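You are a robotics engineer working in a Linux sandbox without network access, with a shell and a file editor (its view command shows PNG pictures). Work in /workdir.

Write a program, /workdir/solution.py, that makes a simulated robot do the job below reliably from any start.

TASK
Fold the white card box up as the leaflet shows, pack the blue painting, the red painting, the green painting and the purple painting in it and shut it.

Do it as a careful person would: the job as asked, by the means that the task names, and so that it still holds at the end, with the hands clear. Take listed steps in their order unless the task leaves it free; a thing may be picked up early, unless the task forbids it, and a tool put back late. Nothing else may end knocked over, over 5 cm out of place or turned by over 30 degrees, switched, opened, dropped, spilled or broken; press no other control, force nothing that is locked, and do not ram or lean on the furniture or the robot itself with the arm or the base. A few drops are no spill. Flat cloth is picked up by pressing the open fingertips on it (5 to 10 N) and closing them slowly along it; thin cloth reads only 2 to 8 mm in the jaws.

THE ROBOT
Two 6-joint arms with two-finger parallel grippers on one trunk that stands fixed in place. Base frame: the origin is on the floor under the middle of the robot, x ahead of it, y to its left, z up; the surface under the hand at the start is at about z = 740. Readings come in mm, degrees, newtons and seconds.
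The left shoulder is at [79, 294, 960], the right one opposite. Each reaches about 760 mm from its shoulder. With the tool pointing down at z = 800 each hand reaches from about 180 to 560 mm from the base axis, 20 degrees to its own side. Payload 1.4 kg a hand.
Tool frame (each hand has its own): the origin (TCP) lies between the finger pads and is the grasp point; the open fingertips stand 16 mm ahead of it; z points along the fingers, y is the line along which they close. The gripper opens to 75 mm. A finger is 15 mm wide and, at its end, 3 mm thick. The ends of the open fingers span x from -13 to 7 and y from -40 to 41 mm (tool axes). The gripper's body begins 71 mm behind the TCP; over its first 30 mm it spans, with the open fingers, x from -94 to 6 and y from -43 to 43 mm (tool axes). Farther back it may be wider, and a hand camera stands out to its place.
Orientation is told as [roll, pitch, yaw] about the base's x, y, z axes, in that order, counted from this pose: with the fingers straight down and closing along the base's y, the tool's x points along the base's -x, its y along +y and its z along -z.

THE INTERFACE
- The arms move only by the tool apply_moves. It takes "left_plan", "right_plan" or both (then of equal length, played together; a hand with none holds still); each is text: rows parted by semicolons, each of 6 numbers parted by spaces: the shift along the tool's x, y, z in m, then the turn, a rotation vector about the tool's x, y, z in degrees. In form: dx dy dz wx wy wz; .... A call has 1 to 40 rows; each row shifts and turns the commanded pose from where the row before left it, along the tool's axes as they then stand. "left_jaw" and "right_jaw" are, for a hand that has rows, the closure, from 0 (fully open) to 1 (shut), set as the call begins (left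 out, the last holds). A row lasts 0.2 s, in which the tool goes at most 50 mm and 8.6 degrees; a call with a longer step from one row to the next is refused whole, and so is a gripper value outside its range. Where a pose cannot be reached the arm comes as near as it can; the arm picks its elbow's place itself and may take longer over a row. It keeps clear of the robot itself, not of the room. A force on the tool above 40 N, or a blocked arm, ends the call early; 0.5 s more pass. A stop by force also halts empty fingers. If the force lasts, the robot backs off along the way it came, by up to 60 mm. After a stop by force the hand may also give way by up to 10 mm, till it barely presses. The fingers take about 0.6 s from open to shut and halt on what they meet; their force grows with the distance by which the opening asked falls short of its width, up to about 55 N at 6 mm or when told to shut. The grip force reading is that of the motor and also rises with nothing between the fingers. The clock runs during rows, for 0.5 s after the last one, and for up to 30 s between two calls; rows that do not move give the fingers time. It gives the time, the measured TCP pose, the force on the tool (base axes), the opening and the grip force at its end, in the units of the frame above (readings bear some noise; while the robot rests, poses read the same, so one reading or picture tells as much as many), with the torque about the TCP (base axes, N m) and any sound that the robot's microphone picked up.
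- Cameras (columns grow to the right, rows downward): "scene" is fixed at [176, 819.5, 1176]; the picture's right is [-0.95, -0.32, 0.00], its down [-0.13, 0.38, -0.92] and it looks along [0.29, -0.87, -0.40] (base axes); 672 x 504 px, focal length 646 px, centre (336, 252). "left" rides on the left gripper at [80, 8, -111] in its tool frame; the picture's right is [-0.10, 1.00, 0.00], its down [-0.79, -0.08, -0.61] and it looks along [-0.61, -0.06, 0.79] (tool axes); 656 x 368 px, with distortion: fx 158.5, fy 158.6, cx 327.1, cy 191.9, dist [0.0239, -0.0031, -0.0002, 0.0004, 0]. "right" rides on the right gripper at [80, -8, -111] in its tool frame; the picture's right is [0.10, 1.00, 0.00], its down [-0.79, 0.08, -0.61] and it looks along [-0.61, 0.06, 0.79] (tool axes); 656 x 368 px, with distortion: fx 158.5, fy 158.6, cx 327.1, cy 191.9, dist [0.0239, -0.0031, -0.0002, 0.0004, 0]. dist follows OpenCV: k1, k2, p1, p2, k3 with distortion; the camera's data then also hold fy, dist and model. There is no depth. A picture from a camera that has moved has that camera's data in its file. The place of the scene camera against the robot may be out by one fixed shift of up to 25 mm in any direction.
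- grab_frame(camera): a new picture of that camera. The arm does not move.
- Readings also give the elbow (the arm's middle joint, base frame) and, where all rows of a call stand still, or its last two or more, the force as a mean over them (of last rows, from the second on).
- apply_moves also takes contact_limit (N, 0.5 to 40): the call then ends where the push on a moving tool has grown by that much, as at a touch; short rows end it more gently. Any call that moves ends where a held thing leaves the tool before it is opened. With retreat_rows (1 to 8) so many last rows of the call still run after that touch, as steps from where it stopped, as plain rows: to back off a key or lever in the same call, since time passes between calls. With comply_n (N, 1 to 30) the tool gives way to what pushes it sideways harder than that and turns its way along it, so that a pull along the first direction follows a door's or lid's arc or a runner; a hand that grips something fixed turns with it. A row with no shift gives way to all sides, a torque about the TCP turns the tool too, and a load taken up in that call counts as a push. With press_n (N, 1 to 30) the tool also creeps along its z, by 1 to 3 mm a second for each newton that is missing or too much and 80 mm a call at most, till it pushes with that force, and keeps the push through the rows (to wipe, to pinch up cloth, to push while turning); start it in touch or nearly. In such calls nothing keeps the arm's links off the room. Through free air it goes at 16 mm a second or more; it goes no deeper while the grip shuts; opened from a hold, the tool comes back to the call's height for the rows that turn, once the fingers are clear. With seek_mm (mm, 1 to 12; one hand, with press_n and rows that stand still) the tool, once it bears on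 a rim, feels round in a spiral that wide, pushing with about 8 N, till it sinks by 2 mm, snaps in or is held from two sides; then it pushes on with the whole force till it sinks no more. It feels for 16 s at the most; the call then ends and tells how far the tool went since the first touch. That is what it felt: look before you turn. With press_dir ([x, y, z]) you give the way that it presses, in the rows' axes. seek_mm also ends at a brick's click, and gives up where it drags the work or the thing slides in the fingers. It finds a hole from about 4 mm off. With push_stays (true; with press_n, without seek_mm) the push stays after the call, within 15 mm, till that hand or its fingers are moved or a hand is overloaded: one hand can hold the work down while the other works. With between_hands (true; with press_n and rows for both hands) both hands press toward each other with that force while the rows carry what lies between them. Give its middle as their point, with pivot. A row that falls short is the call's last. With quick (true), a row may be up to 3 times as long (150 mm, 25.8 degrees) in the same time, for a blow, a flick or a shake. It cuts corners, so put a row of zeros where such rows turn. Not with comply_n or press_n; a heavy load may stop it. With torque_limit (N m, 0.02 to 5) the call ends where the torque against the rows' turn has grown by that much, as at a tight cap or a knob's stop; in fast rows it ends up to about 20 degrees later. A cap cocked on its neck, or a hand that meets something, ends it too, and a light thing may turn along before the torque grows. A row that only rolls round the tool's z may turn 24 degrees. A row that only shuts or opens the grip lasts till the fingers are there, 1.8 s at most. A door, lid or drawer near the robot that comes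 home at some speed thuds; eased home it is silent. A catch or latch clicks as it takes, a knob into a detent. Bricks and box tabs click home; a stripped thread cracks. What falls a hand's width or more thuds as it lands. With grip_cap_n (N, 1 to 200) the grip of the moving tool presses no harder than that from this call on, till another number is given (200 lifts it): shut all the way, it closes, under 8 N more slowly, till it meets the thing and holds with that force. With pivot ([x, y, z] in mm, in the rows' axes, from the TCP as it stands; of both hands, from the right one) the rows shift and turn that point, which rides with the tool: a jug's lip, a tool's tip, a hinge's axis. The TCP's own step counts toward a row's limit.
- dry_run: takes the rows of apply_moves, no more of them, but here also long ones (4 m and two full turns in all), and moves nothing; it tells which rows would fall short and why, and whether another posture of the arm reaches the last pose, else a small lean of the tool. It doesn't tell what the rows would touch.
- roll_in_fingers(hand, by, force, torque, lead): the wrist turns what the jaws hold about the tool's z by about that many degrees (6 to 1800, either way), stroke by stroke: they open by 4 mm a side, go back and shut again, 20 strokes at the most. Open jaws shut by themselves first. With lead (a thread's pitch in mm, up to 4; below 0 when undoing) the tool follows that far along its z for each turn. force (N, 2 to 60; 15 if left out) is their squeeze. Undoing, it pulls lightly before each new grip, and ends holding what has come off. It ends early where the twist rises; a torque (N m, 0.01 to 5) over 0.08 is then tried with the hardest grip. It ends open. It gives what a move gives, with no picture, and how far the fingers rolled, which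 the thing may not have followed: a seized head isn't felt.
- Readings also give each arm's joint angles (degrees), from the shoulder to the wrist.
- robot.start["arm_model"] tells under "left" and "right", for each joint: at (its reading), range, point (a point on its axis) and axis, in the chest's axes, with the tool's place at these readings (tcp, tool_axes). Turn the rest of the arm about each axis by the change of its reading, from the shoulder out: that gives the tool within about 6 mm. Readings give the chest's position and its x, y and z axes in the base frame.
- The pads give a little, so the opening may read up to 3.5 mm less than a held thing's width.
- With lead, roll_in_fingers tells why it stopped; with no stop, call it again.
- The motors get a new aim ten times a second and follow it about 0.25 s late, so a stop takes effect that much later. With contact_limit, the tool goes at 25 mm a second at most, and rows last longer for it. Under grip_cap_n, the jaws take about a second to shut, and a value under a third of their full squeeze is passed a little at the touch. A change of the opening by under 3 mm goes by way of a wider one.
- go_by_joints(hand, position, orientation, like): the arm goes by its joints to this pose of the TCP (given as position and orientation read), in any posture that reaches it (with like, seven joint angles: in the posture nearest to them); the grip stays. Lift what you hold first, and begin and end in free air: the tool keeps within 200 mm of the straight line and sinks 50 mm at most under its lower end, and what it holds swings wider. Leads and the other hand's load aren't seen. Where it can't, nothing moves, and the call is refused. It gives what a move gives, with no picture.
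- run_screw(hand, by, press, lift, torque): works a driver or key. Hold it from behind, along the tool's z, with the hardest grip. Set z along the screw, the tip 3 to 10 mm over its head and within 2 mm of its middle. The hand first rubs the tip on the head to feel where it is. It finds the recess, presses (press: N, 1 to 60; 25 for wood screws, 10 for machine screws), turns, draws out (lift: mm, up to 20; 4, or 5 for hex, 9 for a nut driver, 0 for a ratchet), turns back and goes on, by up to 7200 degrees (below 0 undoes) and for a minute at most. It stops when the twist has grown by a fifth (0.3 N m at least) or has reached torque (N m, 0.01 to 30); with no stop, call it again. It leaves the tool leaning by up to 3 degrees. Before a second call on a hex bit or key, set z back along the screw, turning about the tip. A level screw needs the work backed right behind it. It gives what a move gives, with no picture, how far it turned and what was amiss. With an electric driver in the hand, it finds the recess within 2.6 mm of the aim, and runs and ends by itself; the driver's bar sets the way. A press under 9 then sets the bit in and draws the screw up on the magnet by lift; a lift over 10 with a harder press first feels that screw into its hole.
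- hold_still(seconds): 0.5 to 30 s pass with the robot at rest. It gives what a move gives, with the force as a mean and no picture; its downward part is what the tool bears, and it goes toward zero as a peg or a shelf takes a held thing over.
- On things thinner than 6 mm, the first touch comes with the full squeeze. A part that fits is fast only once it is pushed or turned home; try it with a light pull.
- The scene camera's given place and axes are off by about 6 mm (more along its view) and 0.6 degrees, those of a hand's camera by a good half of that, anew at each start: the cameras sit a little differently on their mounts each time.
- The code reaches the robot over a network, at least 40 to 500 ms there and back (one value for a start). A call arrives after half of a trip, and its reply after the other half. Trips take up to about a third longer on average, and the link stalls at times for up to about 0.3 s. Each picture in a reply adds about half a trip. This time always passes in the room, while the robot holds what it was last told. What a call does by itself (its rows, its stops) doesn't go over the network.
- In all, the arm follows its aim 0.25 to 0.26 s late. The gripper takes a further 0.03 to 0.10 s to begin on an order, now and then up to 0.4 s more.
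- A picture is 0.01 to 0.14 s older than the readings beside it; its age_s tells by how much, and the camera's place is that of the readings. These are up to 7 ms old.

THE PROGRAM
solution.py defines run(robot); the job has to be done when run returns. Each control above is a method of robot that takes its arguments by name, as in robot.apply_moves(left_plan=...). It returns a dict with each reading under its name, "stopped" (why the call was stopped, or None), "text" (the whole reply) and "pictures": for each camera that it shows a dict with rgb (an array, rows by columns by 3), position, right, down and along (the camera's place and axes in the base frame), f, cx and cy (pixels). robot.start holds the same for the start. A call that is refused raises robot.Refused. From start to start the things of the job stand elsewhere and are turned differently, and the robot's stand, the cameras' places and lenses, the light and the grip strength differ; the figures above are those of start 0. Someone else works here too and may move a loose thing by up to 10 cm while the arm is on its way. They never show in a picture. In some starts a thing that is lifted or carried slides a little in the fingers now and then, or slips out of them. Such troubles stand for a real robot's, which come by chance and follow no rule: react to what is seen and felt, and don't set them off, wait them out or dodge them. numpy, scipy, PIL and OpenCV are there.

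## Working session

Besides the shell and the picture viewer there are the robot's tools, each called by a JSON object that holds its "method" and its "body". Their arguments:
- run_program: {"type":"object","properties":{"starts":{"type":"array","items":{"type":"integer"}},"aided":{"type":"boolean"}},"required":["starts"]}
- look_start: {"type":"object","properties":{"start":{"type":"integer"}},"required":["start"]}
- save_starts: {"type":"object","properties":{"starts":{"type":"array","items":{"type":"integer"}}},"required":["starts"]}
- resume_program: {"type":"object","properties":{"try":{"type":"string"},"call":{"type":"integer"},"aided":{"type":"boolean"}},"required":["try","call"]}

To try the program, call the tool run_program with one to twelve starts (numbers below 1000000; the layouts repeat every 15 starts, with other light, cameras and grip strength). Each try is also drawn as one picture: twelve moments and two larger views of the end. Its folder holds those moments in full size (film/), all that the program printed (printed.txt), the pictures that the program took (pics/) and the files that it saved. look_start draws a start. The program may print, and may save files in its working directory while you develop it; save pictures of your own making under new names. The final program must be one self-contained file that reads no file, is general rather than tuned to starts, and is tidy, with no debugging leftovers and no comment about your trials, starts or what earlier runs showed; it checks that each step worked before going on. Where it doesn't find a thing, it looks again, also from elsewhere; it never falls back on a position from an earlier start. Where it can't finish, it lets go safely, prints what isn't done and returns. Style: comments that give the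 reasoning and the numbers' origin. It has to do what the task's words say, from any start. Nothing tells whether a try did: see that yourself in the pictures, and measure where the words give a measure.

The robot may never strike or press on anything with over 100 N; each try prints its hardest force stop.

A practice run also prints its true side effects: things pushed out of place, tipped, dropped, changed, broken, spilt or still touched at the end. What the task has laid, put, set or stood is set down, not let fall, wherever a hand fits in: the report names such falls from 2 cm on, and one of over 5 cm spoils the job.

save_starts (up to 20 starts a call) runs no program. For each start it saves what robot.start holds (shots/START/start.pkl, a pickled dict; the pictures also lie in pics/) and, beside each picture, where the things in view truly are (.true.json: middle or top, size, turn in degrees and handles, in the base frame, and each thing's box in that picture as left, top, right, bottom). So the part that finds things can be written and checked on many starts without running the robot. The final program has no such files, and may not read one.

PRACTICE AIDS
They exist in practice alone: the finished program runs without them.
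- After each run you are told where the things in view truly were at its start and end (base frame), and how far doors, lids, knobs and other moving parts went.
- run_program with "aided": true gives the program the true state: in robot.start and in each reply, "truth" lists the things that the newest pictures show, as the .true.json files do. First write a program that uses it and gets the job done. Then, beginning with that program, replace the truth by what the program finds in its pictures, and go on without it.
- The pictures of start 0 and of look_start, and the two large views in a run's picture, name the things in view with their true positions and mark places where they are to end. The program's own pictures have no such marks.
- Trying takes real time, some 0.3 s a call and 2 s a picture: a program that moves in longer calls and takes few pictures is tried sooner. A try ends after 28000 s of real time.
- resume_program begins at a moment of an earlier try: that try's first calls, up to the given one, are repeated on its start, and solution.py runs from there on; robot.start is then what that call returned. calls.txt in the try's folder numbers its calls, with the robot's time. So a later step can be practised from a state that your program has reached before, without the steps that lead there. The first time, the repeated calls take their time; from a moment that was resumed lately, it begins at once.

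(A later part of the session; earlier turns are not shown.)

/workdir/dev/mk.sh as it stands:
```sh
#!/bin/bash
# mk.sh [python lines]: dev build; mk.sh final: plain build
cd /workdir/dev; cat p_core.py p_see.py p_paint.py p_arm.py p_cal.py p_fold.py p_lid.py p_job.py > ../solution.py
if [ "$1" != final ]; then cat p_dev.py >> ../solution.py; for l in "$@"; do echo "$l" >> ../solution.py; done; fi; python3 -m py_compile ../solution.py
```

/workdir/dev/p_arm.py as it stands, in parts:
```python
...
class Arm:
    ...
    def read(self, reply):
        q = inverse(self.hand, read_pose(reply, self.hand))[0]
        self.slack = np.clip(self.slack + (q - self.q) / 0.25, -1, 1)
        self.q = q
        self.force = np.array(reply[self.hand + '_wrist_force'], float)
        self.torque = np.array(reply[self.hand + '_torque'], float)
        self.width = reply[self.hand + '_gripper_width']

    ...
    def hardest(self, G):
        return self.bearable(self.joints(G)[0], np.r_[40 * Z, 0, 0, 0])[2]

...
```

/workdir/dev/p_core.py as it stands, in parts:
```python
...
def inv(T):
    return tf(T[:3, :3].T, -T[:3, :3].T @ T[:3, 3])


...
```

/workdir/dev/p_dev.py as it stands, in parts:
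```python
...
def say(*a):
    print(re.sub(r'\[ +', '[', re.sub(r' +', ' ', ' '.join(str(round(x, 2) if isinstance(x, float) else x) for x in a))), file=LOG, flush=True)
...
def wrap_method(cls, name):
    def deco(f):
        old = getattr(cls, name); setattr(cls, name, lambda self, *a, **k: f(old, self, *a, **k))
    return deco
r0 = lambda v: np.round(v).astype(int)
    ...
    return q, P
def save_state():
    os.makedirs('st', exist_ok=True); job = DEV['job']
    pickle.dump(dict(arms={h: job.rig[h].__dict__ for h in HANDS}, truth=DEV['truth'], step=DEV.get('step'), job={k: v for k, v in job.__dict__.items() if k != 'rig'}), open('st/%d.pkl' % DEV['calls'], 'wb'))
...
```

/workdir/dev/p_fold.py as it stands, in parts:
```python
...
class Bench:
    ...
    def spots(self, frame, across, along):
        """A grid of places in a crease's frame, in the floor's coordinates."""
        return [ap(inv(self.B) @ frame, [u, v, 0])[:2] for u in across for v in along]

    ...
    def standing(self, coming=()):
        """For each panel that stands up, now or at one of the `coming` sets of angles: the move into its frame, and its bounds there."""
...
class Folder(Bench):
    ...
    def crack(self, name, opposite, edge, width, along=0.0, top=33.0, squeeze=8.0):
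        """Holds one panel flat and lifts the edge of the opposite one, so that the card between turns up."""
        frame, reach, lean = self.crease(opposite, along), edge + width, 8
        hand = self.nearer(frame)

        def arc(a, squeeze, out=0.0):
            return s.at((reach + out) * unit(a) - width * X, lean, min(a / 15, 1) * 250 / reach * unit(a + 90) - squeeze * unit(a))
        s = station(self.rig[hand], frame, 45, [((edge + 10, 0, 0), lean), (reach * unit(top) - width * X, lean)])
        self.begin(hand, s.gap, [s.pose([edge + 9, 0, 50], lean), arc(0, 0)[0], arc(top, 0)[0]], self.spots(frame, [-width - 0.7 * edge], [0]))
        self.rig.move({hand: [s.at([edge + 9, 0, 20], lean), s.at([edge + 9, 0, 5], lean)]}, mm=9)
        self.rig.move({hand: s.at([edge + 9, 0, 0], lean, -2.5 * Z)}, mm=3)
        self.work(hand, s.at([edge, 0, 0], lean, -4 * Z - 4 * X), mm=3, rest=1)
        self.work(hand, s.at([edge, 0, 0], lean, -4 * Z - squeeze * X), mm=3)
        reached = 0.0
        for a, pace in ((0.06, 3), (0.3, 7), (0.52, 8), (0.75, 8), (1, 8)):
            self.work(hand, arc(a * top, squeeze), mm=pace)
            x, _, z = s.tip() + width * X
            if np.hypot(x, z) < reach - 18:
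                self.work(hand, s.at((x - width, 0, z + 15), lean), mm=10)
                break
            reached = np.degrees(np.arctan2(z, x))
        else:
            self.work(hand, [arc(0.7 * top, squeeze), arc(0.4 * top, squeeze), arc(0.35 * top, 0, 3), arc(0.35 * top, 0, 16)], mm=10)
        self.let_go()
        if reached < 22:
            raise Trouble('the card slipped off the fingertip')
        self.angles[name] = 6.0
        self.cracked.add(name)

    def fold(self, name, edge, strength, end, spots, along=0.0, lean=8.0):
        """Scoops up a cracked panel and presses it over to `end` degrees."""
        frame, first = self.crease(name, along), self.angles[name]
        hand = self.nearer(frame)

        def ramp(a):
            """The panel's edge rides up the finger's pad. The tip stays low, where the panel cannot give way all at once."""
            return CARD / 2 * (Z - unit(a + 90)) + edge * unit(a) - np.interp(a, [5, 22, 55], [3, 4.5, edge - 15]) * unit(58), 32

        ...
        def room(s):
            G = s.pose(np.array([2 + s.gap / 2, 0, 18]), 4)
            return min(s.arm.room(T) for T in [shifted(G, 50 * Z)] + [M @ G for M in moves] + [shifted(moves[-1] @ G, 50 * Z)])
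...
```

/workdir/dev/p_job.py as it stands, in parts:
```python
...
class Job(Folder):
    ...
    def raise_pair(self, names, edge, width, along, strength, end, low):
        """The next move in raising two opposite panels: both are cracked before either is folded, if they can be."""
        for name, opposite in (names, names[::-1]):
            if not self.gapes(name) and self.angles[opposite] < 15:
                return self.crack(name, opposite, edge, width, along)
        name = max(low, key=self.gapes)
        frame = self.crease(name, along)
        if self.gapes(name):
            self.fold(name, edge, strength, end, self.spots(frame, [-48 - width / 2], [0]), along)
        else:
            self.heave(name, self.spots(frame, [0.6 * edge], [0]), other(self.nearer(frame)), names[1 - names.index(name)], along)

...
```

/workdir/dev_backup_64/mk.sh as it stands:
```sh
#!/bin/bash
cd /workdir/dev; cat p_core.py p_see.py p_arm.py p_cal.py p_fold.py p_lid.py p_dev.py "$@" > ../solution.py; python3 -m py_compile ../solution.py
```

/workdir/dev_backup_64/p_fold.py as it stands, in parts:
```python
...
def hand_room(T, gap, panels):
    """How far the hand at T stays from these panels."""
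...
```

```bash
cd /workdir/dev; sed -i 's/spots, along=0.0, lean=8.0):/spots, along=0.0, lean=22.0):/' p_fold.py; python3 - <<'E'
s=open('p_dev.py').read()
s=s.replace("def save_state():",'''@wrap_method(Folder, 'stance')
def _(old, job, hand, poses, busy, force, coming):
    T = old(job, hand, poses, busy, force, coming); L = inv(job.B) @ T
    say('   hold', hand, r0(L[:3, 3]), 'axis', np.round(10 * L[:3, 2]), 'x', np.round(10 * L[:3, 0]), 'walls %.0f hardest %.0f room %.0f' % (hand_room(T, 0, job.standing(coming)), job.rig[hand].hardest(T), job.rig[hand].room(T)))
    return T
def save_state():''')
open('p_dev.py','w').write(s)
E
./mk.sh; export OMP_NUM_THREADS=1 OPENBLAS_NUM_THREADS=1; (python3 mock.py 9 raise_sides &  python3 mock.py 7 crease_back; wait) ; grep -hE "CLOSE|hold" /tmp/mock9/log.txt /tmp/mock7/log.txt | cut -c1-150
```

```text
start 9 sim 217 cpu 6 crack:sideL h-2 t68 tr113 j26 r13
start 7 sim 781 cpu 39 fold:sideL h8 t52 tr72 j24 r41; tuck:earR h7 t85 tr47 j23 r16; tuck:earL h6 t85 tr47 j23 r37; tuck:heelL h6 t75 tr105 j10 r37
 hold right [122 0 3] axis [0. 0. -10.] x [-4. -9. 0.] walls 50 hardest 40 room 41
 hold left [-122 0 4] axis [-2. 2. -10.] x [-6. -8. -0.] walls 50 hardest 21 room 22
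 CLOSE [10.1 68.5 115.1 36. 21.7] crack:sideL ['_:1836', 'crack:1249', 'work:1214', 'move:820']
 CLOSE [-1.6 68.5 115. 32.3 21.7] crack:sideL ['_:1836', 'crack:1249', 'work:1214', 'move:820']
 CLOSE [3.3 67.9 114. 34.5 21.7] crack:sideL ['_:1836', 'crack:1256', 'work:1214', 'move:820']
 hold left [-48 0 4] axis [2. 2. -10.] x [8. -6. 0.] walls 50 hardest 22 room 24
 hold right [48 0 4] axis [-2. 2. -10.] x [-4. -9. -1.] walls 7 hardest 18 room 35
 hold right [122 0 3] axis [0. 0. -10.] x [-5. -9. 0.] walls 50 hardest 40 room 34
 hold left [-122 0 3] axis [0. 0. -10.] x [-10. -2. 0.] walls 50 hardest 39 room 45
 hold left [-48 0 6] axis [5. -0. -9.] x [8. -4. 4.] walls 50 hardest 28 room 49
 hold right [48 0 5] axis [0. 3. -10.] x [-5. -9. -2.] walls 16 hardest 29 room 32
 CLOSE [11.7 85.6 80. 32.2 47.9] fold:sideL ['fold:1290', 'sweep:1226', 'work:1214', 'move:820']
 CLOSE [7.6 85.5 79.1 32.2 48.2] fold:sideL ['fold:1290', 'sweep:1226', 'work:1214', 'move:820']
 CLOSE [7.7 81.6 78.1 32.3 48.5] fold:sideL ['fold:1290', 'sweep:1226', 'work:1214', 'move:820']
 CLOSE [8.3 84.6 73.5 29. 44.2] fold:sideL ['_:1836', 'fold:1295', 'work:1214', 'move:820']
 hold left [-58 35 5] axis [2. 2. -10.] x [0. -10. -2.] walls 14 hardest 28 room 24
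 CLOSE [7.4 85.2 57.6 22.9 23.9] tuck:earR ['tuck:1311', 'begin:1208', 'bear_down:1198', 'move:820']
 CLOSE [11.1 85.2 47.1 22.9 24.3] tuck:earR ['<lambda>:1776', '_:1836', 'tuck:1313', 'move:820']
 CLOSE [11.4 85.2 50.3 30.5 24.3] tuck:earR ['<lambda>:1776', '_:1836', 'tuck:1315', 'move:820']
 hold left [-33 -140 5] axis [-2. 2. -10.] x [10. 0. -2.] walls 26 hardest 32 room 27
 hold right [58 0 5] axis [-2. 2. -10.] x [-0. -10. -2.] walls 14 hardest 31 room 43
 CLOSE [10.8 85. 50.3 30.5 42.8] tuck:earL ['<lambda>:1776', '_:1836', 'tuck:1315', 'move:820']
 CLOSE [11.1 85. 95.8 45. 42.8] tuck:earL ['<lambda>:1776', '_:1836', 'tuck:1316', 'move:820']
 CLOSE [5.6 122.9 119.2 33.3 36.6] tuck:earL ['_:1836', 'tuck:1318', 'let_go:1162', 'move:820']
 hold right [33 -140 3] axis [0. 0. -10.] x [-10. -0. 0.] walls 24 hardest 40 room 37
 CLOSE [5.6 146.3 119.2 22.7 36.6] tuck:heelL ['approach:1112', 'travel:1065', 'travel:847', 'fly:867']
 hold right [45 -86 4] axis [-2. 2. -10.] x [9. 4. -1.] walls 8 hardest 22 room 26
 hold left [0 50 6] axis [-0. -5. -9.] x [-8. -5. 3.] walls 14 hardest 19 room 41
 hold right [112 189 3] axis [0. 0. -10.] x [-6. -8. 0.] walls 50 hardest 32 room 28
 hold left [-112 189 3] axis [0. 0. -10.] x [6. -8. 0.] walls 50 hardest 32 room 28
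 hold left [-48 189 5] axis [3. -0. -10.] x [6. -8. 2.] walls 50 hardest 24 room 29
 hold right [48 189 6] axis [-5. 0. -9.] x [9. -2. -5.] walls 8 hardest 21 room 40
 hold left [30 254 4] axis [-0. -3. -10.] x [-10. 2. -0.] walls 18 hardest 34 room 32
 hold right [-30 160 5] axis [3. 3. -9.] x [-8. 5. -1.] walls 17 hardest 23 room 18
 hold right [0 -20 6] axis [-0. 5. -9.] x [-0. -9. -5.] walls 3 hardest 40 room 17
```

```bash
cd /workdir/dev; python3 - <<'E'
s=open('p_fold.py').read()
s=s.replace("arc(0, 0)[0], arc(top, 0)[0]]","arc(0, squeeze), arc(top, squeeze)]")
open('p_fold.py','w').write(s)
s=open('p_job.py').read()
s=s.replace("self.spots(frame, [-48 - width / 2], [0])","self.spots(frame, np.array([-36, -48, -58]) - width / 2, [0])")
open('p_job.py','w').write(s)
E
./mk.sh; export OMP_NUM_THREADS=1 OPENBLAS_NUM_THREADS=1; (python3 mock.py 9 raise_sides &  python3 mock.py 7 raise_sides; wait)
```

```text
start 7 sim 234 cpu 10 
start 9 sim 215 cpu 10 
```

{"method": "run_program", "body": {"starts": [13,0,3,5,6,9], "aided": true}}

```text
start 13: the program ran to its end; ended at 751 s after 446 calls; force stops 1, the hardest at 40 N; side effects: none; picture: runs/066_start13/film.png
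truly, at the start (base frame, mm): white card box middle [405.0, -11.0, 741.0], turned -105.0 degrees; blue painting middle [413.0, 195.0, 748.0], turned -118.0 degrees; white card box inside top [407.0, -11.0, 743.0], turned -105.0 degrees; red painting middle [397.0, -276.0, 748.0], turned 41.0 degrees; green painting middle [638.0, 208.0, 748.0], turned 61.0 degrees; purple painting middle [588.0, -276.0, 748.0], turned 140.0 degrees; white card box left front ear middle [345.0, 122.0, 741.0], turned to -0.0 degrees (shut 90.0, open 0.0); white card box wall top middle [294.0, 19.0, 741.0], turned to -0.0 degrees (shut 90.0, open 0.0); white card box inner wall middle [270.0, 25.0, 741.0], turned to 0.0 degrees (shut 90.0, open 0.0); white card box front wall middle [318.0, 12.0, 741.0], turned to -0.0 degrees (shut 90.0, open 0.0); white card box left side middle [435.0, 98.0, 741.0], turned to 0.0 degrees (shut 90.0, open 0.0); white card box right front ear middle [287.0, -96.0, 741.0], turned to -0.0 degrees (shut 90.0, open 0.0); white card box right side middle [376.0, -120.0, 741.0], turned to 0.0 degrees (shut 90.0, open 0.0); white card box left back ear middle [522.0, 75.0, 741.0], turned to 0.0 degrees (shut 90.0, open 0.0); white card box right back ear middle [463.0, -143.0, 741.0], turned to 0.0 degrees (shut 90.0, open 0.0); white card box back wall middle [493.0, -34.0, 741.0], turned to -0.0 degrees (shut 90.0, open 0.0)
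truly, at the end (base frame, mm): white card box middle [436.0, -59.0, 742.0], turned -60.0 degrees; blue painting middle [445.0, 356.0, 748.0], turned 180.0 degrees; white card box inside top [438.0, -58.0, 743.0], turned -60.0 degrees; red painting middle [327.0, -361.0, 748.0], turned -2.0 degrees; green painting middle [335.0, 356.0, 748.0], turned 178.0 degrees; purple painting middle [436.0, -363.0, 748.0], turned 178.0 degrees; gold roller middle [326.0, 529.0, 761.0], turned 37.0 degrees; silver roller middle [391.0, 540.0, 761.0], turned 8.0 degrees; roller rest middle [396.0, 540.0, 746.0], turned -90.0 degrees; yellow divider middle [323.0, -625.0, 785.0], turned -90.0 degrees; hand wheel middle [464.0, 540.0, 769.0], turned 180.0 degrees; red divider middle [365.0, -625.0, 785.0], turned -90.0 degrees; blue divider middle [405.0, -625.0, 785.0], turned -90.0 degrees; white card box right front ear middle [411.0, -152.0, 767.0], turned to 85.5 degrees (shut 90.0, open 0.0); white card box inner wall middle [314.0, -128.0, 742.0], turned to 0.5 degrees (shut 90.0, open 0.0); red divider middle [447.0, -625.0, 785.0], turned -90.0 degrees
truly, parts that move: white card box left front ear turns from 90 (shut) to 0 (open) degrees: -0 at the start, -11.8 to 0.2 on the way, -0.8 at the end; white card box wall top turns from 90 (shut) to 0 (open) degrees: -0 at the start, -0.1 to 0.6 on the way, 0.5 at the end; white card box inner wall turns from 90 (shut) to 0 (open) degrees: 0 at the start, 0 to 1 on the way, 0.5 at the end; white card box front wall turns from 90 (shut) to 0 (open) degrees: -0 at the start, -1.5 to 1 on the way, -0 at the end; white card box left side turns from 90 (shut) to 0 (open) degrees: 0 at the start, -0.1 to 140 on the way, 81.7 at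 the end; white card box right front ear turns from 90 (shut) to 0 (open) degrees: -0 at the start, -17 to 164.2 on the way, 85.5 at the end; white card box right side turns from 90 (shut) to 0 (open) degrees: 0 at the start, -0.1 to 142.3 on the way, 82.1 at the end; white card box left back ear turns from 90 (shut) to 0 (open) degrees: 0 at the start, -11.8 to 0.3 on the way, -0.8 at the end
Trying again, as stopped in row 2 (right hand): the force on the tool passed its limit at 40 N (the readings are from after the stop); the commanded pose is now the measured one.
Not done: turn the ears in; roll the front wall over; fold the wings up; fold the flap up; crease the back wall; pack the paintings; shut the box (it did not work in 22 goes).

start 0: the program ran to its end; ended at 908 s after 545 calls; force stops 0; side effects: none; picture: runs/066_start0/film.png
truly, at the start (base frame, mm): white card box middle [398.0, 3.0, 741.0], turned -119.0 degrees; blue painting middle [256.0, 295.0, 748.0], turned 66.0 degrees; white card box inside top [400.0, 2.0, 743.0], turned -119.0 degrees; red painting middle [271.0, -252.0, 748.0], turned 109.0 degrees; green painting middle [384.0, 279.0, 748.0], turned -129.0 degrees; purple painting middle [421.0, -230.0, 748.0], turned -145.0 degrees; white card box left front ear middle [373.0, 147.0, 741.0], turned to -0.0 degrees (shut 90.0, open 0.0); white card box right side middle [343.0, -96.0, 741.0], turned to 0.0 degrees (shut 90.0, open 0.0); white card box right front ear middle [262.0, -50.0, 741.0], turned to -0.0 degrees (shut 90.0, open 0.0); white card box left side middle [454.0, 101.0, 741.0], turned to 0.0 degrees (shut 90.0, open 0.0); white card box inner wall middle [276.0, 72.0, 741.0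], turned to 0.0 degrees (shut 90.0, open 0.0); white card box wall top middle [298.0, 60.0, 741.0], turned to -0.0 degrees (shut 90.0, open 0.0); white card box right back ear middle [421.0, -140.0, 741.0], turned to 0.0 degrees (shut 90.0, open 0.0); white card box front wall middle [319.0, 47.0, 741.0], turned to -0.0 degrees (shut 90.0, open 0.0); white card box back wall middle [477.0, -42.0, 741.0], turned to -0.0 degrees (shut 90.0, open 0.0); white card box right lid wing middle [504.0, -175.0, 741.0], turned to 0.0 degrees (shut 90.0, open 0.0)
truly, at the end (base frame, mm): white card box middle [441.0, -45.0, 742.0], turned -57.0 degrees; blue painting middle [309.0, 355.0, 748.0], turned 0.0 degrees; white card box inside top [442.0, -44.0, 743.0], turned -57.0 degrees; red painting middle [330.0, -366.0, 748.0], turned 178.0 degrees; green painting middle [418.0, 352.0, 748.0], turned -179.0 degrees; purple painting middle [442.0, -366.0, 748.0], turned 179.0 degrees; yellow divider middle [323.0, -575.0, 785.0], turned -90.0 degrees; red divider middle [365.0, -575.0, 785.0], turned -90.0 degrees; blue divider middle [405.0, -575.0, 785.0], turned -90.0 degrees; gold roller middle [326.0, 579.0, 761.0], turned 37.0 degrees; red divider middle [447.0, -575.0, 785.0], turned -90.0 degrees; divider rack middle [406.0, -575.0, 751.0], turned -90.0 degrees; silver roller middle [391.0, 590.0, 761.0], turned 8.0 degrees; roller rest middle [396.0, 590.0, 746.0], turned -90.0 degrees; yellow divider middle [489.0, -575.0, 785.0], turned -90.0 degrees; hand wheel middle [464.0, 590.0, 769.0], turned 180.0 degrees
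truly, parts that move: white card box left front ear turns from 90 (shut) to 0 (open) degrees: -0 at the start, -5.5 to 0.3 on the way, -0.7 at the end; white card box right side turns from 90 (shut) to 0 (open) degrees: 0 at the start, -0.2 to 141 on the way, 79.3 at the end; white card box right front ear turns from 90 (shut) to 0 (open) degrees: -0 at the start, -13.8 to 164.2 on the way, 85.1 at the end; white card box left side turns from 90 (shut) to 0 (open) degrees: 0 at the start, -0.1 to 137 on the way, 79.7 at the end; white card box inner wall turns from 90 (shut) to 0 (open) degrees: 0 at the start, 0 to 0.8 on the way, 0.5 at the end; white card box wall top turns from 90 (shut) to 0 (open) degrees: -0 at the start, -0.1 to 0.5 on the way, 0.1 at the end; white card box right back ear turns from 90 (shut) to 0 (open) degrees: 0 at the start, -13.8 to 167 on the way, 89.3 at the end; white card box front wall turns from 90 (shut) to 0 (open) degrees: -0 at the start, -1.3 to 1.1 on the way, 0.1 at the end
Trying again, as the fingertip did not get under the card.
Trying again, as the fingertip did not get under the card.
Not done: turn the ears in; roll the front wall over; fold the wings up; fold the flap up; crease the back wall; pack the paintings; shut the box (it did not work in 22 goes).

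start 3: the program ran to its end; ended at 654 s after 354 calls; force stops 0; side effects: none; picture: runs/066_start3/film.png
truly, at the start (base frame, mm): white card box middle [447.0, 105.0, 741.0], turned -101.0 degrees; blue painting middle [394.0, 340.0, 748.0], turned -95.0 degrees; white card box inside top [449.0, 105.0, 743.0], turned -101.0 degrees; red painting middle [424.0, -153.0, 748.0], turned 87.0 degrees; green painting middle [486.0, 383.0, 748.0], turned 168.0 degrees; purple painting middle [565.0, -125.0, 748.0], turned -82.0 degrees; white card box left front ear middle [377.0, 233.0, 741.0], turned to -0.0 degrees (shut 90.0, open 0.0); white card box inner wall middle [309.0, 131.0, 741.0], turned to 0.0 degrees (shut 90.0, open 0.0); white card box wall top middle [333.0, 127.0, 741.0], turned to -0.0 degrees (shut 90.0, open 0.0); white card box front wall middle [358.0, 122.0, 741.0], turned to -0.0 degrees (shut 90.0, open 0.0); white card box right front ear middle [334.0, 12.0, 741.0], turned to -0.0 degrees (shut 90.0, open 0.0); white card box left side middle [468.0, 216.0, 741.0], turned to 0.0 degrees (shut 90.0, open 0.0); white card box right side middle [426.0, -6.0, 741.0], turned to 0.0 degrees (shut 90.0, open 0.0); white card box left back ear middle [557.0, 199.0, 741.0], turned to 0.0 degrees (shut 90.0, open 0.0); white card box back wall middle [536.0, 88.0, 741.0], turned to -0.0 degrees (shut 90.0, open 0.0); white card box right back ear middle [514.0, -23.0, 741.0], turned to 0.0 degrees (shut 90.0, open 0.0)
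truly, at the end (base frame, mm): white card box middle [424.0, 20.0, 742.0], turned -90.0 degrees; blue painting middle [394.0, 340.0, 748.0], turned -95.0 degrees; white card box inside top [426.0, 20.0, 743.0], turned -90.0 degrees; red painting middle [439.0, -153.0, 748.0], turned 90.0 degrees; green painting middle [486.0, 383.0, 748.0], turned 168.0 degrees; purple painting middle [323.0, -360.0, 748.0], turned 0.0 degrees; yellow divider middle [373.0, -475.0, 785.0], turned -90.0 degrees; red divider middle [415.0, -475.0, 785.0], turned -90.0 degrees; blue divider middle [455.0, -475.0, 785.0], turned -90.0 degrees; divider rack middle [456.0, -475.0, 751.0], turned -90.0 degrees; red divider middle [497.0, -475.0, 785.0], turned -90.0 degrees; yellow divider middle [539.0, -475.0, 785.0], turned -90.0 degrees; white card box left front ear middle [331.0, 133.0, 742.0], turned to 0.4 degrees (shut 90.0, open 0.0); white card box left side middle [424.0, 133.0, 742.0], turned to -0.0 degrees (shut 90.0, open 0.0); white card box right front ear middle [331.0, -93.0, 745.0], turned to 0.2 degrees (shut 90.0, open 0.0); gold roller middle [376.0, 679.0, 761.0], turned 37.0 degrees
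truly, parts that move: white card box left front ear turns from 90 (shut) to 0 (open) degrees: -0 at the start, -0 to 0.4 on the way, 0.4 at the end; white card box inner wall turns from 90 (shut) to 0 (open) degrees: 0 at the start, 0 to 0 on the way, -0 at the end; white card box wall top turns from 90 (shut) to 0 (open) degrees: -0 at the start, -0 to -0 on the way, -0 at the end; white card box front wall turns from 90 (shut) to 0 (open) degrees: -0 at the start, -0 to 0.9 on the way, 0.7 at the end; white card box right front ear turns from 90 (shut) to 0 (open) degrees: -0 at the start, -0 to 0.2 on the way, 0.2 at the end; white card box left side turns from 90 (shut) to 0 (open) degrees: 0 at the start, -0.1 to 5.6 on the way, -0 at the end; white card box right side turns from 90 (shut) to 0 (open) degrees: 0 at the start, -0.1 to 30.3 on the way, 7.9 at the end; white card box left back ear turns from 90 (shut) to 0 (open) degrees: 0 at the start, 0 to 0.4 on the way, 0.4 at the end
Trying again, as the card slipped off the fingertip.
Trying again, as the card slipped off the fingertip.
Trying again, as the card slipped off the fingertip.
Trying again, as the card slipped off the fingertip.
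Trying again, as the card slipped off the fingertip.
Trying again, as the card slipped off the fingertip.
Trying again, as the card slipped off the fingertip.
Trying again, as the card slipped off the fingertip.
Trying again, as the card slipped off the fingertip.
Trying again, as the card slipped off the fingertip.
Trying again, as the card slipped off the fingertip.
Trying again, as the card slipped off the fingertip.
Trying again, as the card slipped off the fingertip.
Trying again, as the card slipped off the fingertip.
Trying again, as the card slipped off the fingertip.
Trying again, as the card slipped off the fingertip.
Not done: fold the side walls up; turn the ears in; roll the front wall over; fold the wings up; fold the flap up; crease the back wall; pack the paintings; shut the box (it did not work in 18 goes).

start 5: the program ran to its end; ended at 810 s after 463 calls; force stops 0; side effects: none; picture: runs/066_start5/film.png
truly, at the start (base frame, mm): white card box middle [501.0, 82.0, 741.0], turned 108.0 degrees; blue painting middle [330.0, 240.0, 748.0], turned 169.0 degrees; white card box inside top [500.0, 82.0, 743.0], turned 108.0 degrees; red painting middle [273.0, -139.0, 748.0], turned 142.0 degrees; green painting middle [559.0, 318.0, 748.0], turned 19.0 degrees; purple painting middle [463.0, -183.0, 748.0], turned -85.0 degrees; white card box right back ear middle [381.0, 163.0, 741.0], turned to 0.0 degrees (shut 90.0, open 0.0); white card box right lid wing middle [299.0, 126.0, 741.0], turned to 0.0 degrees (shut 90.0, open 0.0); white card box right side middle [467.0, 190.0, 741.0], turned to 0.0 degrees (shut 90.0, open 0.0); white card box lid flap middle [256.0, 4.0, 741.0], turned to 0.0 degrees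 (shut 90.0, open 0.0); white card box left lid wing middle [362.0, -70.0, 741.0], turned to 0.0 degrees (shut 90.0, open 0.0); white card box back wall middle [415.0, 55.0, 741.0], turned to -0.0 degrees (shut 90.0, open 0.0); white card box lid middle [333.0, 29.0, 741.0], turned to 0.0 degrees (shut 90.0, open 0.0); white card box right front ear middle [556.0, 218.0, 741.0], turned to -0.0 degrees (shut 90.0, open 0.0); white card box left back ear middle [449.0, -53.0, 741.0], turned to 0.0 degrees (shut 90.0, open 0.0); white card box front wall middle [588.0, 110.0, 741.0], turned to -0.0 degrees (shut 90.0, open 0.0)
truly, at the end (base frame, mm): white card box middle [435.0, -56.0, 742.0], turned -61.0 degrees; blue painting middle [444.0, 364.0, 748.0], turned 180.0 degrees; white card box inside top [437.0, -55.0, 743.0], turned -61.0 degrees; red painting middle [450.0, -357.0, 748.0], turned -179.0 degrees; green painting middle [327.0, 362.0, 748.0], turned 0.0 degrees; purple painting middle [337.0, -357.0, 748.0], turned -180.0 degrees; yellow divider middle [323.0, -525.0, 785.0], turned -90.0 degrees; red divider middle [365.0, -525.0, 785.0], turned -90.0 degrees; blue divider middle [405.0, -525.0, 785.0], turned -90.0 degrees; red divider middle [447.0, -525.0, 785.0], turned -90.0 degrees; divider rack middle [406.0, -525.0, 751.0], turned -90.0 degrees; yellow divider middle [489.0, -525.0, 785.0], turned -90.0 degrees; white card box right front ear middle [409.0, -148.0, 766.0], turned to 85.2 degrees (shut 90.0, open 0.0); gold roller middle [326.0, 629.0, 761.0], turned 37.0 degrees; white card box inner wall middle [313.0, -124.0, 742.0], turned to 0.4 degrees (shut 90.0, open 0.0); silver roller middle [391.0, 640.0, 761.0], turned 8.0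 degrees
truly, parts that move: white card box right back ear turns from 90 (shut) to 0 (open) degrees: 0 at the start, -15.6 to 166.6 on the way, 90.4 at the end; white card box right lid wing turns from 90 (shut) to 0 (open) degrees: 0 at the start, 0 to 2.5 on the way, 1.2 at the end; white card box right side turns from 90 (shut) to 0 (open) degrees: 0 at the start, -0.1 to 141.8 on the way, 83.7 at the end; white card box lid flap turns from 90 (shut) to 0 (open) degrees: 0 at the start, 0 to 0 on the way, -0 at the end; white card box left lid wing turns from 90 (shut) to 0 (open) degrees: 0 at the start, 0 to 3.3 on the way, 1.2 at the end; white card box back wall turns from 90 (shut) to 0 (open) degrees: -0 at the start, -0.4 to 7.9 on the way, 0 at the end; white card box lid turns from 90 (shut) to 0 (open) degrees: 0 at the start, -0.1 to 0.2 on the way, 0.2 at the end; white card box right front ear turns from 90 (shut) to 0 (open) degrees: -0 at the start, -15.7 to 163.6 on the way, 85.2 at the end
Not done: turn the ears in; roll the front wall over; fold the wings up; fold the flap up; crease the back wall; pack the paintings; shut the box (it did not work in 22 goes).

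start 6: the program ran to its end; ended at 2336 s after 1005 calls; force stops 0; side effects: none; picture: runs/066_start6/film.png
truly, at the start (base frame, mm): white card box middle [467.0, -80.0, 741.0], turned -57.0 degrees; blue painting middle [434.0, 198.0, 748.0], turned 174.0 degrees; white card box inside top [468.0, -79.0, 743.0], turned -57.0 degrees; red painting middle [338.0, -288.0, 748.0], turned 157.0 degrees; green painting middle [305.0, 204.0, 748.0], turned -74.0 degrees; purple painting middle [558.0, -308.0, 748.0], turned 132.0 degrees; white card box inner wall middle [349.0, -155.0, 741.0], turned to 0.0 degrees (shut 90.0, open 0.0); white card box wall top middle [369.0, -142.0, 741.0], turned to -0.0 degrees (shut 90.0, open 0.0); white card box front wall middle [390.0, -129.0, 741.0], turned to -0.0 degrees (shut 90.0, open 0.0); white card box right front ear middle [449.0, -225.0, 741.0], turned to -0.0 degrees (shut 90.0, open 0.0); white card box left side middle [406.0, 15.0, 741.0], turned to 0.0 degrees (shut 90.0, open 0.0); white card box left front ear middle [327.0, -35.0, 741.0], turned to -0.0 degrees (shut 90.0, open 0.0); white card box right side middle [528.0, -175.0, 741.0], turned to 0.0 degrees (shut 90.0, open 0.0); white card box left back ear middle [482.0, 64.0, 741.0], turned to 0.0 degrees (shut 90.0, open 0.0); white card box back wall middle [543.0, -31.0, 741.0], turned to -0.0 degrees (shut 90.0, open 0.0); white card box left lid wing middle [562.0, 103.0, 741.0], turned to 0.0 degrees (shut 90.0, open 0.0)
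truly, at the end (base frame, mm): white card box middle [386.0, -38.0, 741.0], turned 5.0 degrees; blue painting middle [438.0, 370.0, 748.0], turned -180.0 degrees; white card box inside top [386.0, -36.0, 743.0], turned 5.0 degrees; red painting middle [331.0, -355.0, 748.0], turned -179.0 degrees; green painting middle [326.0, 366.0, 748.0], turned 1.0 degrees; purple painting middle [639.0, -354.0, 748.0], turned 126.0 degrees; gold roller middle [376.0, 479.0, 761.0], turned 37.0 degrees; silver roller middle [441.0, 490.0, 761.0], turned 8.0 degrees; roller rest middle [446.0, 490.0, 746.0], turned -90.0 degrees; white card box lid flap middle [365.0, 219.0, 742.0], turned to 0.0 degrees (shut 90.0, open 0.0); hand wheel middle [514.0, 490.0, 769.0], turned 180.0 degrees; white card box wall top middle [395.0, -145.0, 752.0], turned to 153.7 degrees (shut 90.0, open 0.0); white card box left front ear middle [319.0, -111.0, 770.0], turned to 86.3 degrees (shut 90.0, open 0.0); white card box left lid wing middle [268.0, 132.0, 742.0], turned to 0.5 degrees (shut 90.0, open 0.0); white card box front wall middle [393.0, -128.0, 746.0], turned to 13.3 degrees (shut 90.0, open 0.0); white card box lid middle [371.0, 138.0, 742.0], turned to -0.3 degrees (shut 90.0, open 0.0)
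truly, parts that move: white card box inner wall turns from 90 (shut) to 0 (open) degrees: 0 at the start, -0.4 to 34.7 on the way, 24.4 at the end; white card box wall top turns from 90 (shut) to 0 (open) degrees: -0 at the start, -0.8 to 154.3 on the way, 153.7 at the end; white card box front wall turns from 90 (shut) to 0 (open) degrees: -0 at the start, -1.7 to 91 on the way, 13.3 at the end; white card box right front ear turns from 90 (shut) to 0 (open) degrees: -0 at the start, -14.1 to 164.2 on the way, 86.8 at the end; white card box left side turns from 90 (shut) to 0 (open) degrees: 0 at the start, -0.1 to 142.3 on the way, 72.1 at the end; white card box left front ear turns from 90 (shut) to 0 (open) degrees: -0 at the start, -17.2 to 163.3 on the way, 86.3 at the end; white card box right side turns from 90 (shut) to 0 (open) degrees: 0 at the start, -0.1 to 141.1 on the way, 72.1 at the end; white card box left back ear turns from 90 (shut) to 0 (open) degrees: 0 at the start, -17.1 to 166.1 on the way, 88.6 at the end
Not done: roll the front wall over; fold the wings up; fold the flap up; crease the back wall; pack the paintings; shut the box (it did not work in 20 goes).

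start 9: the program ran to its end; ended at 1637 s after 720 calls; force stops 1, the hardest at 40 N; side effects: none; picture: runs/066_start9/film.png
truly, at the start (base frame, mm): white card box middle [470.0, -21.0, 741.0], turned -124.0 degrees; blue painting middle [395.0, 325.0, 748.0], turned -26.0 degrees; white card box inside top [471.0, -22.0, 743.0], turned -124.0 degrees; red painting middle [350.0, -296.0, 748.0], turned -84.0 degrees; green painting middle [451.0, 218.0, 748.0], turned 0.0 degrees; purple painting middle [579.0, -347.0, 748.0], turned -142.0 degrees; white card box right front ear middle [330.0, -62.0, 741.0], turned to -0.0 degrees (shut 90.0, open 0.0); white card box right side middle [406.0, -114.0, 741.0], turned to 0.0 degrees (shut 90.0, open 0.0); white card box inner wall middle [354.0, 58.0, 741.0], turned to 0.0 degrees (shut 90.0, open 0.0); white card box left front ear middle [457.0, 125.0, 741.0], turned to -0.0 degrees (shut 90.0, open 0.0); white card box wall top middle [374.0, 44.0, 741.0], turned to -0.0 degrees (shut 90.0, open 0.0); white card box front wall middle [395.0, 30.0, 741.0], turned to -0.0 degrees (shut 90.0, open 0.0); white card box right back ear middle [481.0, -165.0, 741.0], turned to 0.0 degrees (shut 90.0, open 0.0); white card box left side middle [534.0, 73.0, 741.0], turned to 0.0 degrees (shut 90.0, open 0.0); white card box back wall middle [545.0, -72.0, 741.0], turned to -0.0 degrees (shut 90.0, open 0.0); white card box right lid wing middle [559.0, -207.0, 741.0], turned to 0.0 degrees (shut 90.0, open 0.0)
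truly, at the end (base frame, mm): white card box middle [412.0, -1.0, 741.0], turned -90.0 degrees; blue painting middle [395.0, 325.0, 748.0], turned -26.0 degrees; white card box inside top [414.0, -1.0, 743.0], turned -90.0 degrees; red painting middle [324.0, -356.0, 748.0], turned -1.0 degrees; green painting middle [322.0, 362.0, 748.0], turned 1.0 degrees; purple painting middle [579.0, -347.0, 748.0], turned -142.0 degrees; gold roller middle [426.0, 529.0, 761.0], turned 37.0 degrees; silver roller middle [491.0, 540.0, 761.0], turned 8.0 degrees; yellow divider middle [423.0, -625.0, 785.0], turned -90.0 degrees; roller rest middle [496.0, 540.0, 746.0], turned -90.0 degrees; red divider middle [465.0, -625.0, 785.0], turned -90.0 degrees; white card box right side middle [413.0, -93.0, 763.0], turned to 88.5 degrees (shut 90.0, open 0.0); blue divider middle [505.0, -625.0, 785.0], turned -90.0 degrees; hand wheel middle [564.0, 540.0, 769.0], turned 180.0 degrees; white card box left side middle [412.0, 92.0, 763.0], turned to 88.5 degrees (shut 90.0, open 0.0); divider rack middle [506.0, -625.0, 751.0], turned -90.0 degrees
truly, parts that move: white card box right front ear turns from 90 (shut) to 0 (open) degrees: -0 at the start, -9.6 to 163.4 on the way, 89.5 at the end; white card box right side turns from 90 (shut) to 0 (open) degrees: 0 at the start, -0.2 to 139 on the way, 88.5 at the end; white card box inner wall turns from 90 (shut) to 0 (open) degrees: 0 at the start, -0.6 to 109.7 on the way, 98.3 at the end; white card box left front ear turns from 90 (shut) to 0 (open) degrees: -0 at the start, -9.2 to 163.9 on the way, 89.6 at the end; white card box wall top turns from 90 (shut) to 0 (open) degrees: -0 at the start, -1.2 to 91.7 on the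 way, 80.6 at the end; white card box front wall turns from 90 (shut) to 0 (open) degrees: -0 at the start, -3.1 to 91.3 on the way, 89.4 at the end; white card box right back ear turns from 90 (shut) to 0 (open) degrees: 0 at the start, -9.5 to 165.7 on the way, 89.5 at the end; white card box left side turns from 90 (shut) to 0 (open) degrees: 0 at the start, -0.1 to 138.9 on the way, 88.5 at the end
Trying again, as a place is out of reach.
Trying again, as stopped in row 2 (left hand): the force on the tool passed its limit at 40 N (the readings are from after the stop); the commanded pose is now the measured one.
Trying again, as the blue painting is not where it was.
Trying again, as a place is out of reach.
Trying again, as a place is out of reach.
Trying again, as a place is out of reach.
Trying again, as a place is out of reach.
Trying again, as a place is out of reach.
Trying again, as a place is out of reach.
Trying again, as a place is out of reach.
Trying again, as a place is out of reach.
Trying again, as a place is out of reach.
Trying again, as a place is out of reach.
Trying again, as a place is out of reach.
Trying again, as a place is out of reach.
Trying again, as a place is out of reach.
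Trying again, as a place is out of reach.
Trying again, as a place is out of reach.
Trying again, as a place is out of reach.
Not done: pack the paintings; shut the box (it did not work in 18 goes).
```

```bash
cd /workdir
cat > dev/lg.sh <<'E'
#!/bin/bash
# lg.sh RUN START [from] [to] [regex]
f=$(ls -d /workdir/runs/$(printf %03d $1)_start$2 | tail -1)
awk -v a=${3:-0} -v b=${4:-99999} '/^#/{n=substr($1,2)+0} /^== #/{n=substr($2,2)+0} n>=a&&n<=b' $f/log.txt | grep -E "${5:-.}" | sed 's/ e\[0 0 0\]//g' | cut -c1-${W:-170}
E
dev/lg.sh 66 13 0 300 '^==|LOOK|MOVED|!!|CAL|TEXT'
```

```text
== #0 t0 cpu1 calibrate
CAL 13 [0.9 1.3 1.1 0.6 1. 1.9 2.5 0.8 2.6 1.9 1.8 3.4 2.9] [404.6 -7.6] -104.4
CAL 14 [0.9 1.3 1.1 0.6 1. 1.9 2.5 1.1 2.7 1.9 1.9 3.3 3.1 1.9] [404.4 -7.8] -104.38
CAL 15 [0.9 1.4 1.1 0.6 0.9 2. 2.5 0.7 0.5 1.3 0.6 0.6 1.4 1.1 0.7] [404.2 -8.3] -104.4
#37 LOOK 413 0.91 d1.1 0.1s move 0.5 err [-1.2 2.6] 0.6
== DONE find_box #37
== #42 t73 cpu14 shift_painting:red
== #53 t91 cpu15 shift_painting:purple
== #66 t112 cpu16 shift_painting:green
== #79 t136 cpu17 shift_painting:blue
== DONE make_room #90
== #90 t155 cpu18 crack:sideR
#93 LOOK 427 0.99 d0.7 0.1s move 0.2 err [-1.3 2.5] 0.6
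#109 LOOK 432 0.99 d0.9 0.1s move 0.9 err [-1.9 3.1] 0.5
== #109 t185 cpu20 crack:sideL
#112 LOOK 402 1.00 d0.7 0.1s move 0.5 err [-2.3 3. ] 0.5
#128 LOOK 398 0.99 d0.7 0.1s move 1.0 err [-2.3 2.7] 0.3
== #128 t215 cpu21 fold:sideR
#131 LOOK 407 0.97 d0.8 0.1s move 1.1 err [-2.4 1.8] 0.4
#152 LOOK 389 0.94 d0.8 0.3s move 2.0 err [-2.7 2.3] 0.2 sideR=76(77)
== #152 t253 cpu24 fold:sideR
#155 LOOK 385 0.94 d0.8 0.1s move 0.5 err [-2.6 2.5] 0.3
#168 LOOK 392 0.94 d0.8 0.2s move 0.3 err [-2.3 2.5] 0.3 sideR=81(82)
== #168 t280 cpu26 fold:sideL
#171 LOOK 462 0.91 d0.8 1.6s move 0.9 err [-2.2 2.8] 0.1
 TEXT #185 ['stopped in row 2 (right hand): the force on the tool passed its limit at 40 N (the readings are from after the stop); the commanded pose is now the measured 
!! Trying again, as stopped in row 2 (right hand): the force on the tool passed its limit at 40 N (the readings are from after the stop); the commanded pose is now the me
== #185 t310 cpu29 recover
#189 LOOK 437 0.87 d0.8 2.1s move 38.2 err [-1.2 2.6] 0.1 sideL=57(58)
== #189 t314 cpu32 fold:sideL
#194 LOOK 310 0.84 d0.8 1.9s move 0.8 err [-1.9 2.3] 0.1
#212 LOOK 353 0.90 d0.7 1.9s move 0.7 err [-1.4 2.6] 0.1 sideL=81(82)
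== DONE raise_sides #212
== #212 t354 cpu38 carry:450,50,-122
#215 LOOK 325 0.90 d1.0 1.8s move 0.6 err [-2. 2.7] 0.1
#222 LOOK 281 0.88 d1.1 1.7s move 16.7 err [-2.5 2.5] 0.8
== #222 t374 cpu42 carry:450,50,-122
#225 LOOK 278 0.92 d1.1 0.1s move 0.9 err [-3.3 2.2] 0.8
#232 LOOK 287 0.89 d1.1 1.7s move 15.7 err [-2. 3.7] 0.6
== #232 t389 cpu45 carry:450,50,-122
#235 LOOK 314 0.95 d1.1 0.1s move 0.7 err [-2.5 3.4] 0.5
#242 LOOK 294 0.92 d1.1 0.1s move 14.1 err [-2.6 2.8] 0.0
== #242 t404 cpu46 tuck:earR
#246 LOOK 293 0.91 d0.8 1.6s move 0.8 err [-2. 3.1] -0.0
#258 LOOK 412 0.88 d0.7 1.8s move 0.1 err [-2. 3.2] -0.0 earR=86(86)
== #258 t446 cpu52 tuck:heelR
#263 LOOK 290 0.91 d0.8 0.1s move 1.7 err [-3.5 3.5] -0.1
#275 LOOK 423 0.89 d0.8 2.0s move 0.7 err [-3.1 3.8] 0.0 heelR=91(91)
== #275 t495 cpu59 carry:450,-50,-58
#278 LOOK 317 0.83 d1.0 1.7s move 1.0 err [-2.3 3.2] -0.0
#285 LOOK 309 0.90 d1.0 2.0s move 27.3 err [-1. 4.] 0.4
== #285 t516 cpu63 carry:450,-50,-58
#288 LOOK 283 0.88 d1.1 1.8s move 0.9 err [-1. 3.4] 0.3
#295 LOOK 310 0.89 d1.1 1.7s move 25.9 err [-2. 3.5] 0.8
== #295 t533 cpu67 carry:450,-50,-58
#298 LOOK 291 0.95 d1.2 0.1s move 0.8 err [-2.2 3. ] 0.8
```

```bash
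cd /workdir; dev/lg.sh 66 13 168 189 | cut -c1-130; dev/lg.sh 66 13 212 242| cut -c1-130; dev/lg.sh 66 13 275 295| cut -c1-130
```

```text
#168 LOOK 392 0.94 d0.8 0.2s move 0.3 err [-2.3 2.5] 0.3 sideR=81(82)
== #168 t280 cpu26 fold:sideL
 hold right [58 0 6] axis [-5. 0. -9.] x [9. -1. -5.] walls 11 hardest 28 room 51
#169 fold:sideL l[-131 0 57] e[0 0 -1] F[1 0 0] w30 r[58 2 68] e[-2 0 2] F[0 1 1] w0 
#171 LOOK 462 0.91 d0.8 1.6s move 0.9 err [-2.2 2.8] 0.1
#172 fold:sideL r[56 -2 8] e[-2 -2 -1] F[0 1 2] w0 
#173 fold:sideL r[57 1 7] e[-1 1 1] F[0 -1 24] w0 
#174 fold:sideL l[-130 -2 12] e[1 -2 -1] F[0 1 2] w30 
#175 fold:sideL l[-131 -3 9] e[0 -3 -1] F[0 0 3] w30 
#176 fold:sideL l[-116 -2 9] e[3 -1 1] F[-5 3 0] w30 sideL=10
#177 fold:sideL l[-109 -3 25] e[7 -2 6] F[-5 -1 -2] w30 sideL=34
#178 fold:sideL l[-93 -2 19] e[2 -1 -2] F[-6 1 0] w30 sideL=47
#179 fold:sideL l[-89 -3 30] e[6 -2 -6] F[-3 -1 -4] w30 sideL=52 box(406 -9 746 y-105 t3)
#180 fold:sideL l[-85 -2 32] e[0 -1 -7] F[-3 1 -3] w30 sideL=61
#181 fold:sideL l[-82 -2 34] e[-7 -1 -5] F[-5 2 -4] w31 sideL=65 back=1 box(406 -10 748 y-105 t4)
#182 fold:sideL l[-81 -2 36] e[-9 -1 -2] F[-8 3 -3] w31 sideL=66
#183 fold:sideL l[-79 -2 37] e[-8 -1 -2] F[-8 1 -4] w31 sideL=72
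#184 fold:sideL l[-75 -1 38] e[-7 -1 -1] F[-7 -1 -3] w31 sideL=87
#185 fold:sideL l[-69 -2 38] F[0 1 0] w30 sideL=67 box(403 -32 742 y-103 t0)
 TEXT #185 ['stopped in row 2 (right hand): the force on the tool passed its limit at 40 N (the readings are from after the stop);
!! Trying again, as stopped in row 2 (right hand): the force on the tool passed its limit at 40 N (the readings are from after the
== #185 t310 cpu29 recover
#186 recover l[-63 -1 39] e[6 1 0] F[-1 -2 1] w44 r[56 -1 8] e[-1 1 0] F[1 0 -1] w28 sideL=58 back=0 box(402 -38 741 y-103 t0)
#187 recover l[-89 -2 102] e[4 0 -1] F[0 0 -1] w44 r[93 -3 64] e[5 -1 -5] F[-1 1 1] w28 
#189 LOOK 437 0.87 d0.8 2.1s move 38.2 err [-1.2 2.6] 0.1 sideL=57(58)
== #189 t314 cpu32 fold:sideL
 hold right [58 0 5] axis [-2. 2. -10.] x [-2. -10. -1.] walls 10 hardest 33 room 31
#212 LOOK 353 0.90 d0.7 1.9s move 0.7 err [-1.4 2.6] 0.1 sideL=81(82)
== DONE raise_sides #212
== #212 t354 cpu38 carry:450,50,-122
#213 carry:450,50 r[94 1 68] e[1 1 -1] F[0 -1 0] w36 l[-387 -192 182] e[-2 1 2] F[0 1 0] w30 
#215 LOOK 325 0.90 d1.0 1.8s move 0.6 err [-2. 2.7] 0.1
#216 carry:450,50 r[93 2 20] e[0 2 1] F[1 -1 0] w36 
#217 carry:450,50 r[93 0 18] e[0 -1 -1] F[-1 0 1] w2 sideR=86 box(401 -40 742 y-102 t0)
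#218 carry:450,50 r[-2 -11 20] e[4 -12 1] F[0 -1 1] w2 sideR=88 back=2 box(438 46 743 y-122 t1)
#219 carry:450,50 r[96 -5 20] e[2 -4 0] F[1 0 0] w30 front=0 sideR=82 back=-0
#220 carry:450,50 r[97 -1 67] e[0 0 -1] F[0 0 -1] w30 
#222 LOOK 281 0.88 d1.1 1.7s move 16.7 err [-2.5 2.5] 0.8
== #222 t374 cpu42 carry:450,50,-122
#223 carry:450,50 r[94 1 69] e[0 -1 -1] F[1 0 0] w36 l[-209 -298 181] e[-1 -1 1] F[-1 1 0] w30 
#225 LOOK 278 0.92 d1.1 0.1s move 0.9 err [-3.3 2.2] 0.8
#226 carry:450,50 r[92 1 21] e[-1 0 1] F[0 0 1] w36 
#227 carry:450,50 r[93 0 18] e[0 -1 -1] F[0 0 0] w2 sideR=86 box(437 44 742 y-122 t0)
#228 carry:450,50 r[92 1 19] e[9 -8 0] F[4 -3 1] w2 sideR=88 back=1
#229 carry:450,50 r[96 0 21] e[3 0 2] F[1 0 0] w30 sideR=82 back=-0
#230 carry:450,50 r[97 1 67] e[0 1 -1] F[-2 0 -2] w30 
#232 LOOK 287 0.89 d1.1 1.7s move 15.7 err [-2. 3.7] 0.6
== #232 t389 cpu45 carry:450,50,-122
#233 carry:450,50 r[95 2 69] e[0 1 -1] F[0 0 0] w36 l[-207 -300 181] e[0 -3 1] F[1 0 0] w30 
#235 LOOK 314 0.95 d1.1 0.1s move 0.7 err [-2.5 3.4] 0.5
#236 carry:450,50 r[93 2 21] e[0 2 1] F[1 0 2] w36 
#237 carry:450,50 r[93 1 18] e[0 1 -2] F[2 0 2] w2 sideR=86
#238 carry:450,50 r[92 2 18] e[9 -6 -1] F[3 -2 1] w2 sideR=88 back=1 box(439 44 743 y-122 t1)
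#239 carry:450,50 r[96 0 21] e[3 0 1] F[3 -1 1] w30 sideR=82 back=-0
#240 carry:450,50 r[99 0 67] e[2 0 -1] F[0 0 -1] w30 
#242 LOOK 294 0.92 d1.1 0.1s move 14.1 err [-2.6 2.8] 0.0
== #242 t404 cpu46 tuck:earR
 hold left [-59 35 5] axis [2. 2. -10.] x [-0. -10. -2.] walls 14 hardest 28 room 35
#275 LOOK 423 0.89 d0.8 2.0s move 0.7 err [-3.1 3.8] 0.0 heelR=91(91)
== #275 t495 cpu59 carry:450,-50,-58
#276 carry:450,-5 l[-94 6 72] e[0 0 1] F[0 0 1] w36 r[440 105 180] e[0 2 0] F[0 1 1] w30 
#278 LOOK 317 0.83 d1.0 1.7s move 1.0 err [-2.3 3.2] -0.0
#279 carry:450,-5 l[-94 4 21] e[0 -1 0] F[1 -1 0] w36 
#280 carry:450,-5 l[-92 3 17] e[2 -2 -3] F[0 0 0] w3 sideL=85
#281 carry:450,-5 l[38 -28 18] e[9 -9 -2] F[1 -2 0] w3 front=-0 back=2 box(434 -59 744 y-62 t2)
#282 carry:450,-5 l[-96 -1 19] e[-2 -7 -1] F[-1 0 0] w30 sideL=82 back=0 box(434 -60 742 y-62 t0)
#283 carry:450,-5 l[-99 -5 68] e[-1 -1 -1] F[0 1 -1] w30 
#285 LOOK 309 0.90 d1.0 2.0s move 27.3 err [-1. 4.] 0.4
== #285 t516 cpu63 carry:450,-50,-58
#286 carry:450,-5 l[-94 -2 69] e[-1 -1 -1] F[-1 1 0] w36 r[217 -282 180] e[0 -2 0] F[1 0 0] w30 
#288 LOOK 283 0.88 d1.1 1.8s move 0.9 err [-1. 3.4] 0.3
#289 carry:450,-5 l[-95 0 18] e[-1 0 -1] F[-2 0 1] w36 
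#290 carry:450,-5 l[-95 -1 17] e[-1 -1 -3] F[1 0 0] w2 sideL=86 box(433 -58 741 y-62 t0)
#291 carry:450,-5 l[-95 1 17] e[-4 -11 -2] F[-1 -2 0] w3 back=1 box(435 -58 743 y-62 t1)
#292 carry:450,-5 l[-97 -3 18] e[-4 -3 -1] F[-2 0 0] w30 sideL=82 back=-0
#293 carry:450,-5 l[-98 -1 66] e[-1 -1 -2] F[0 -1 -1] w30 
#295 LOOK 310 0.89 d1.1 1.7s move 25.9 err [-2. 3.5] 0.8
== #295 t533 cpu67 carry:450,-50,-58
```

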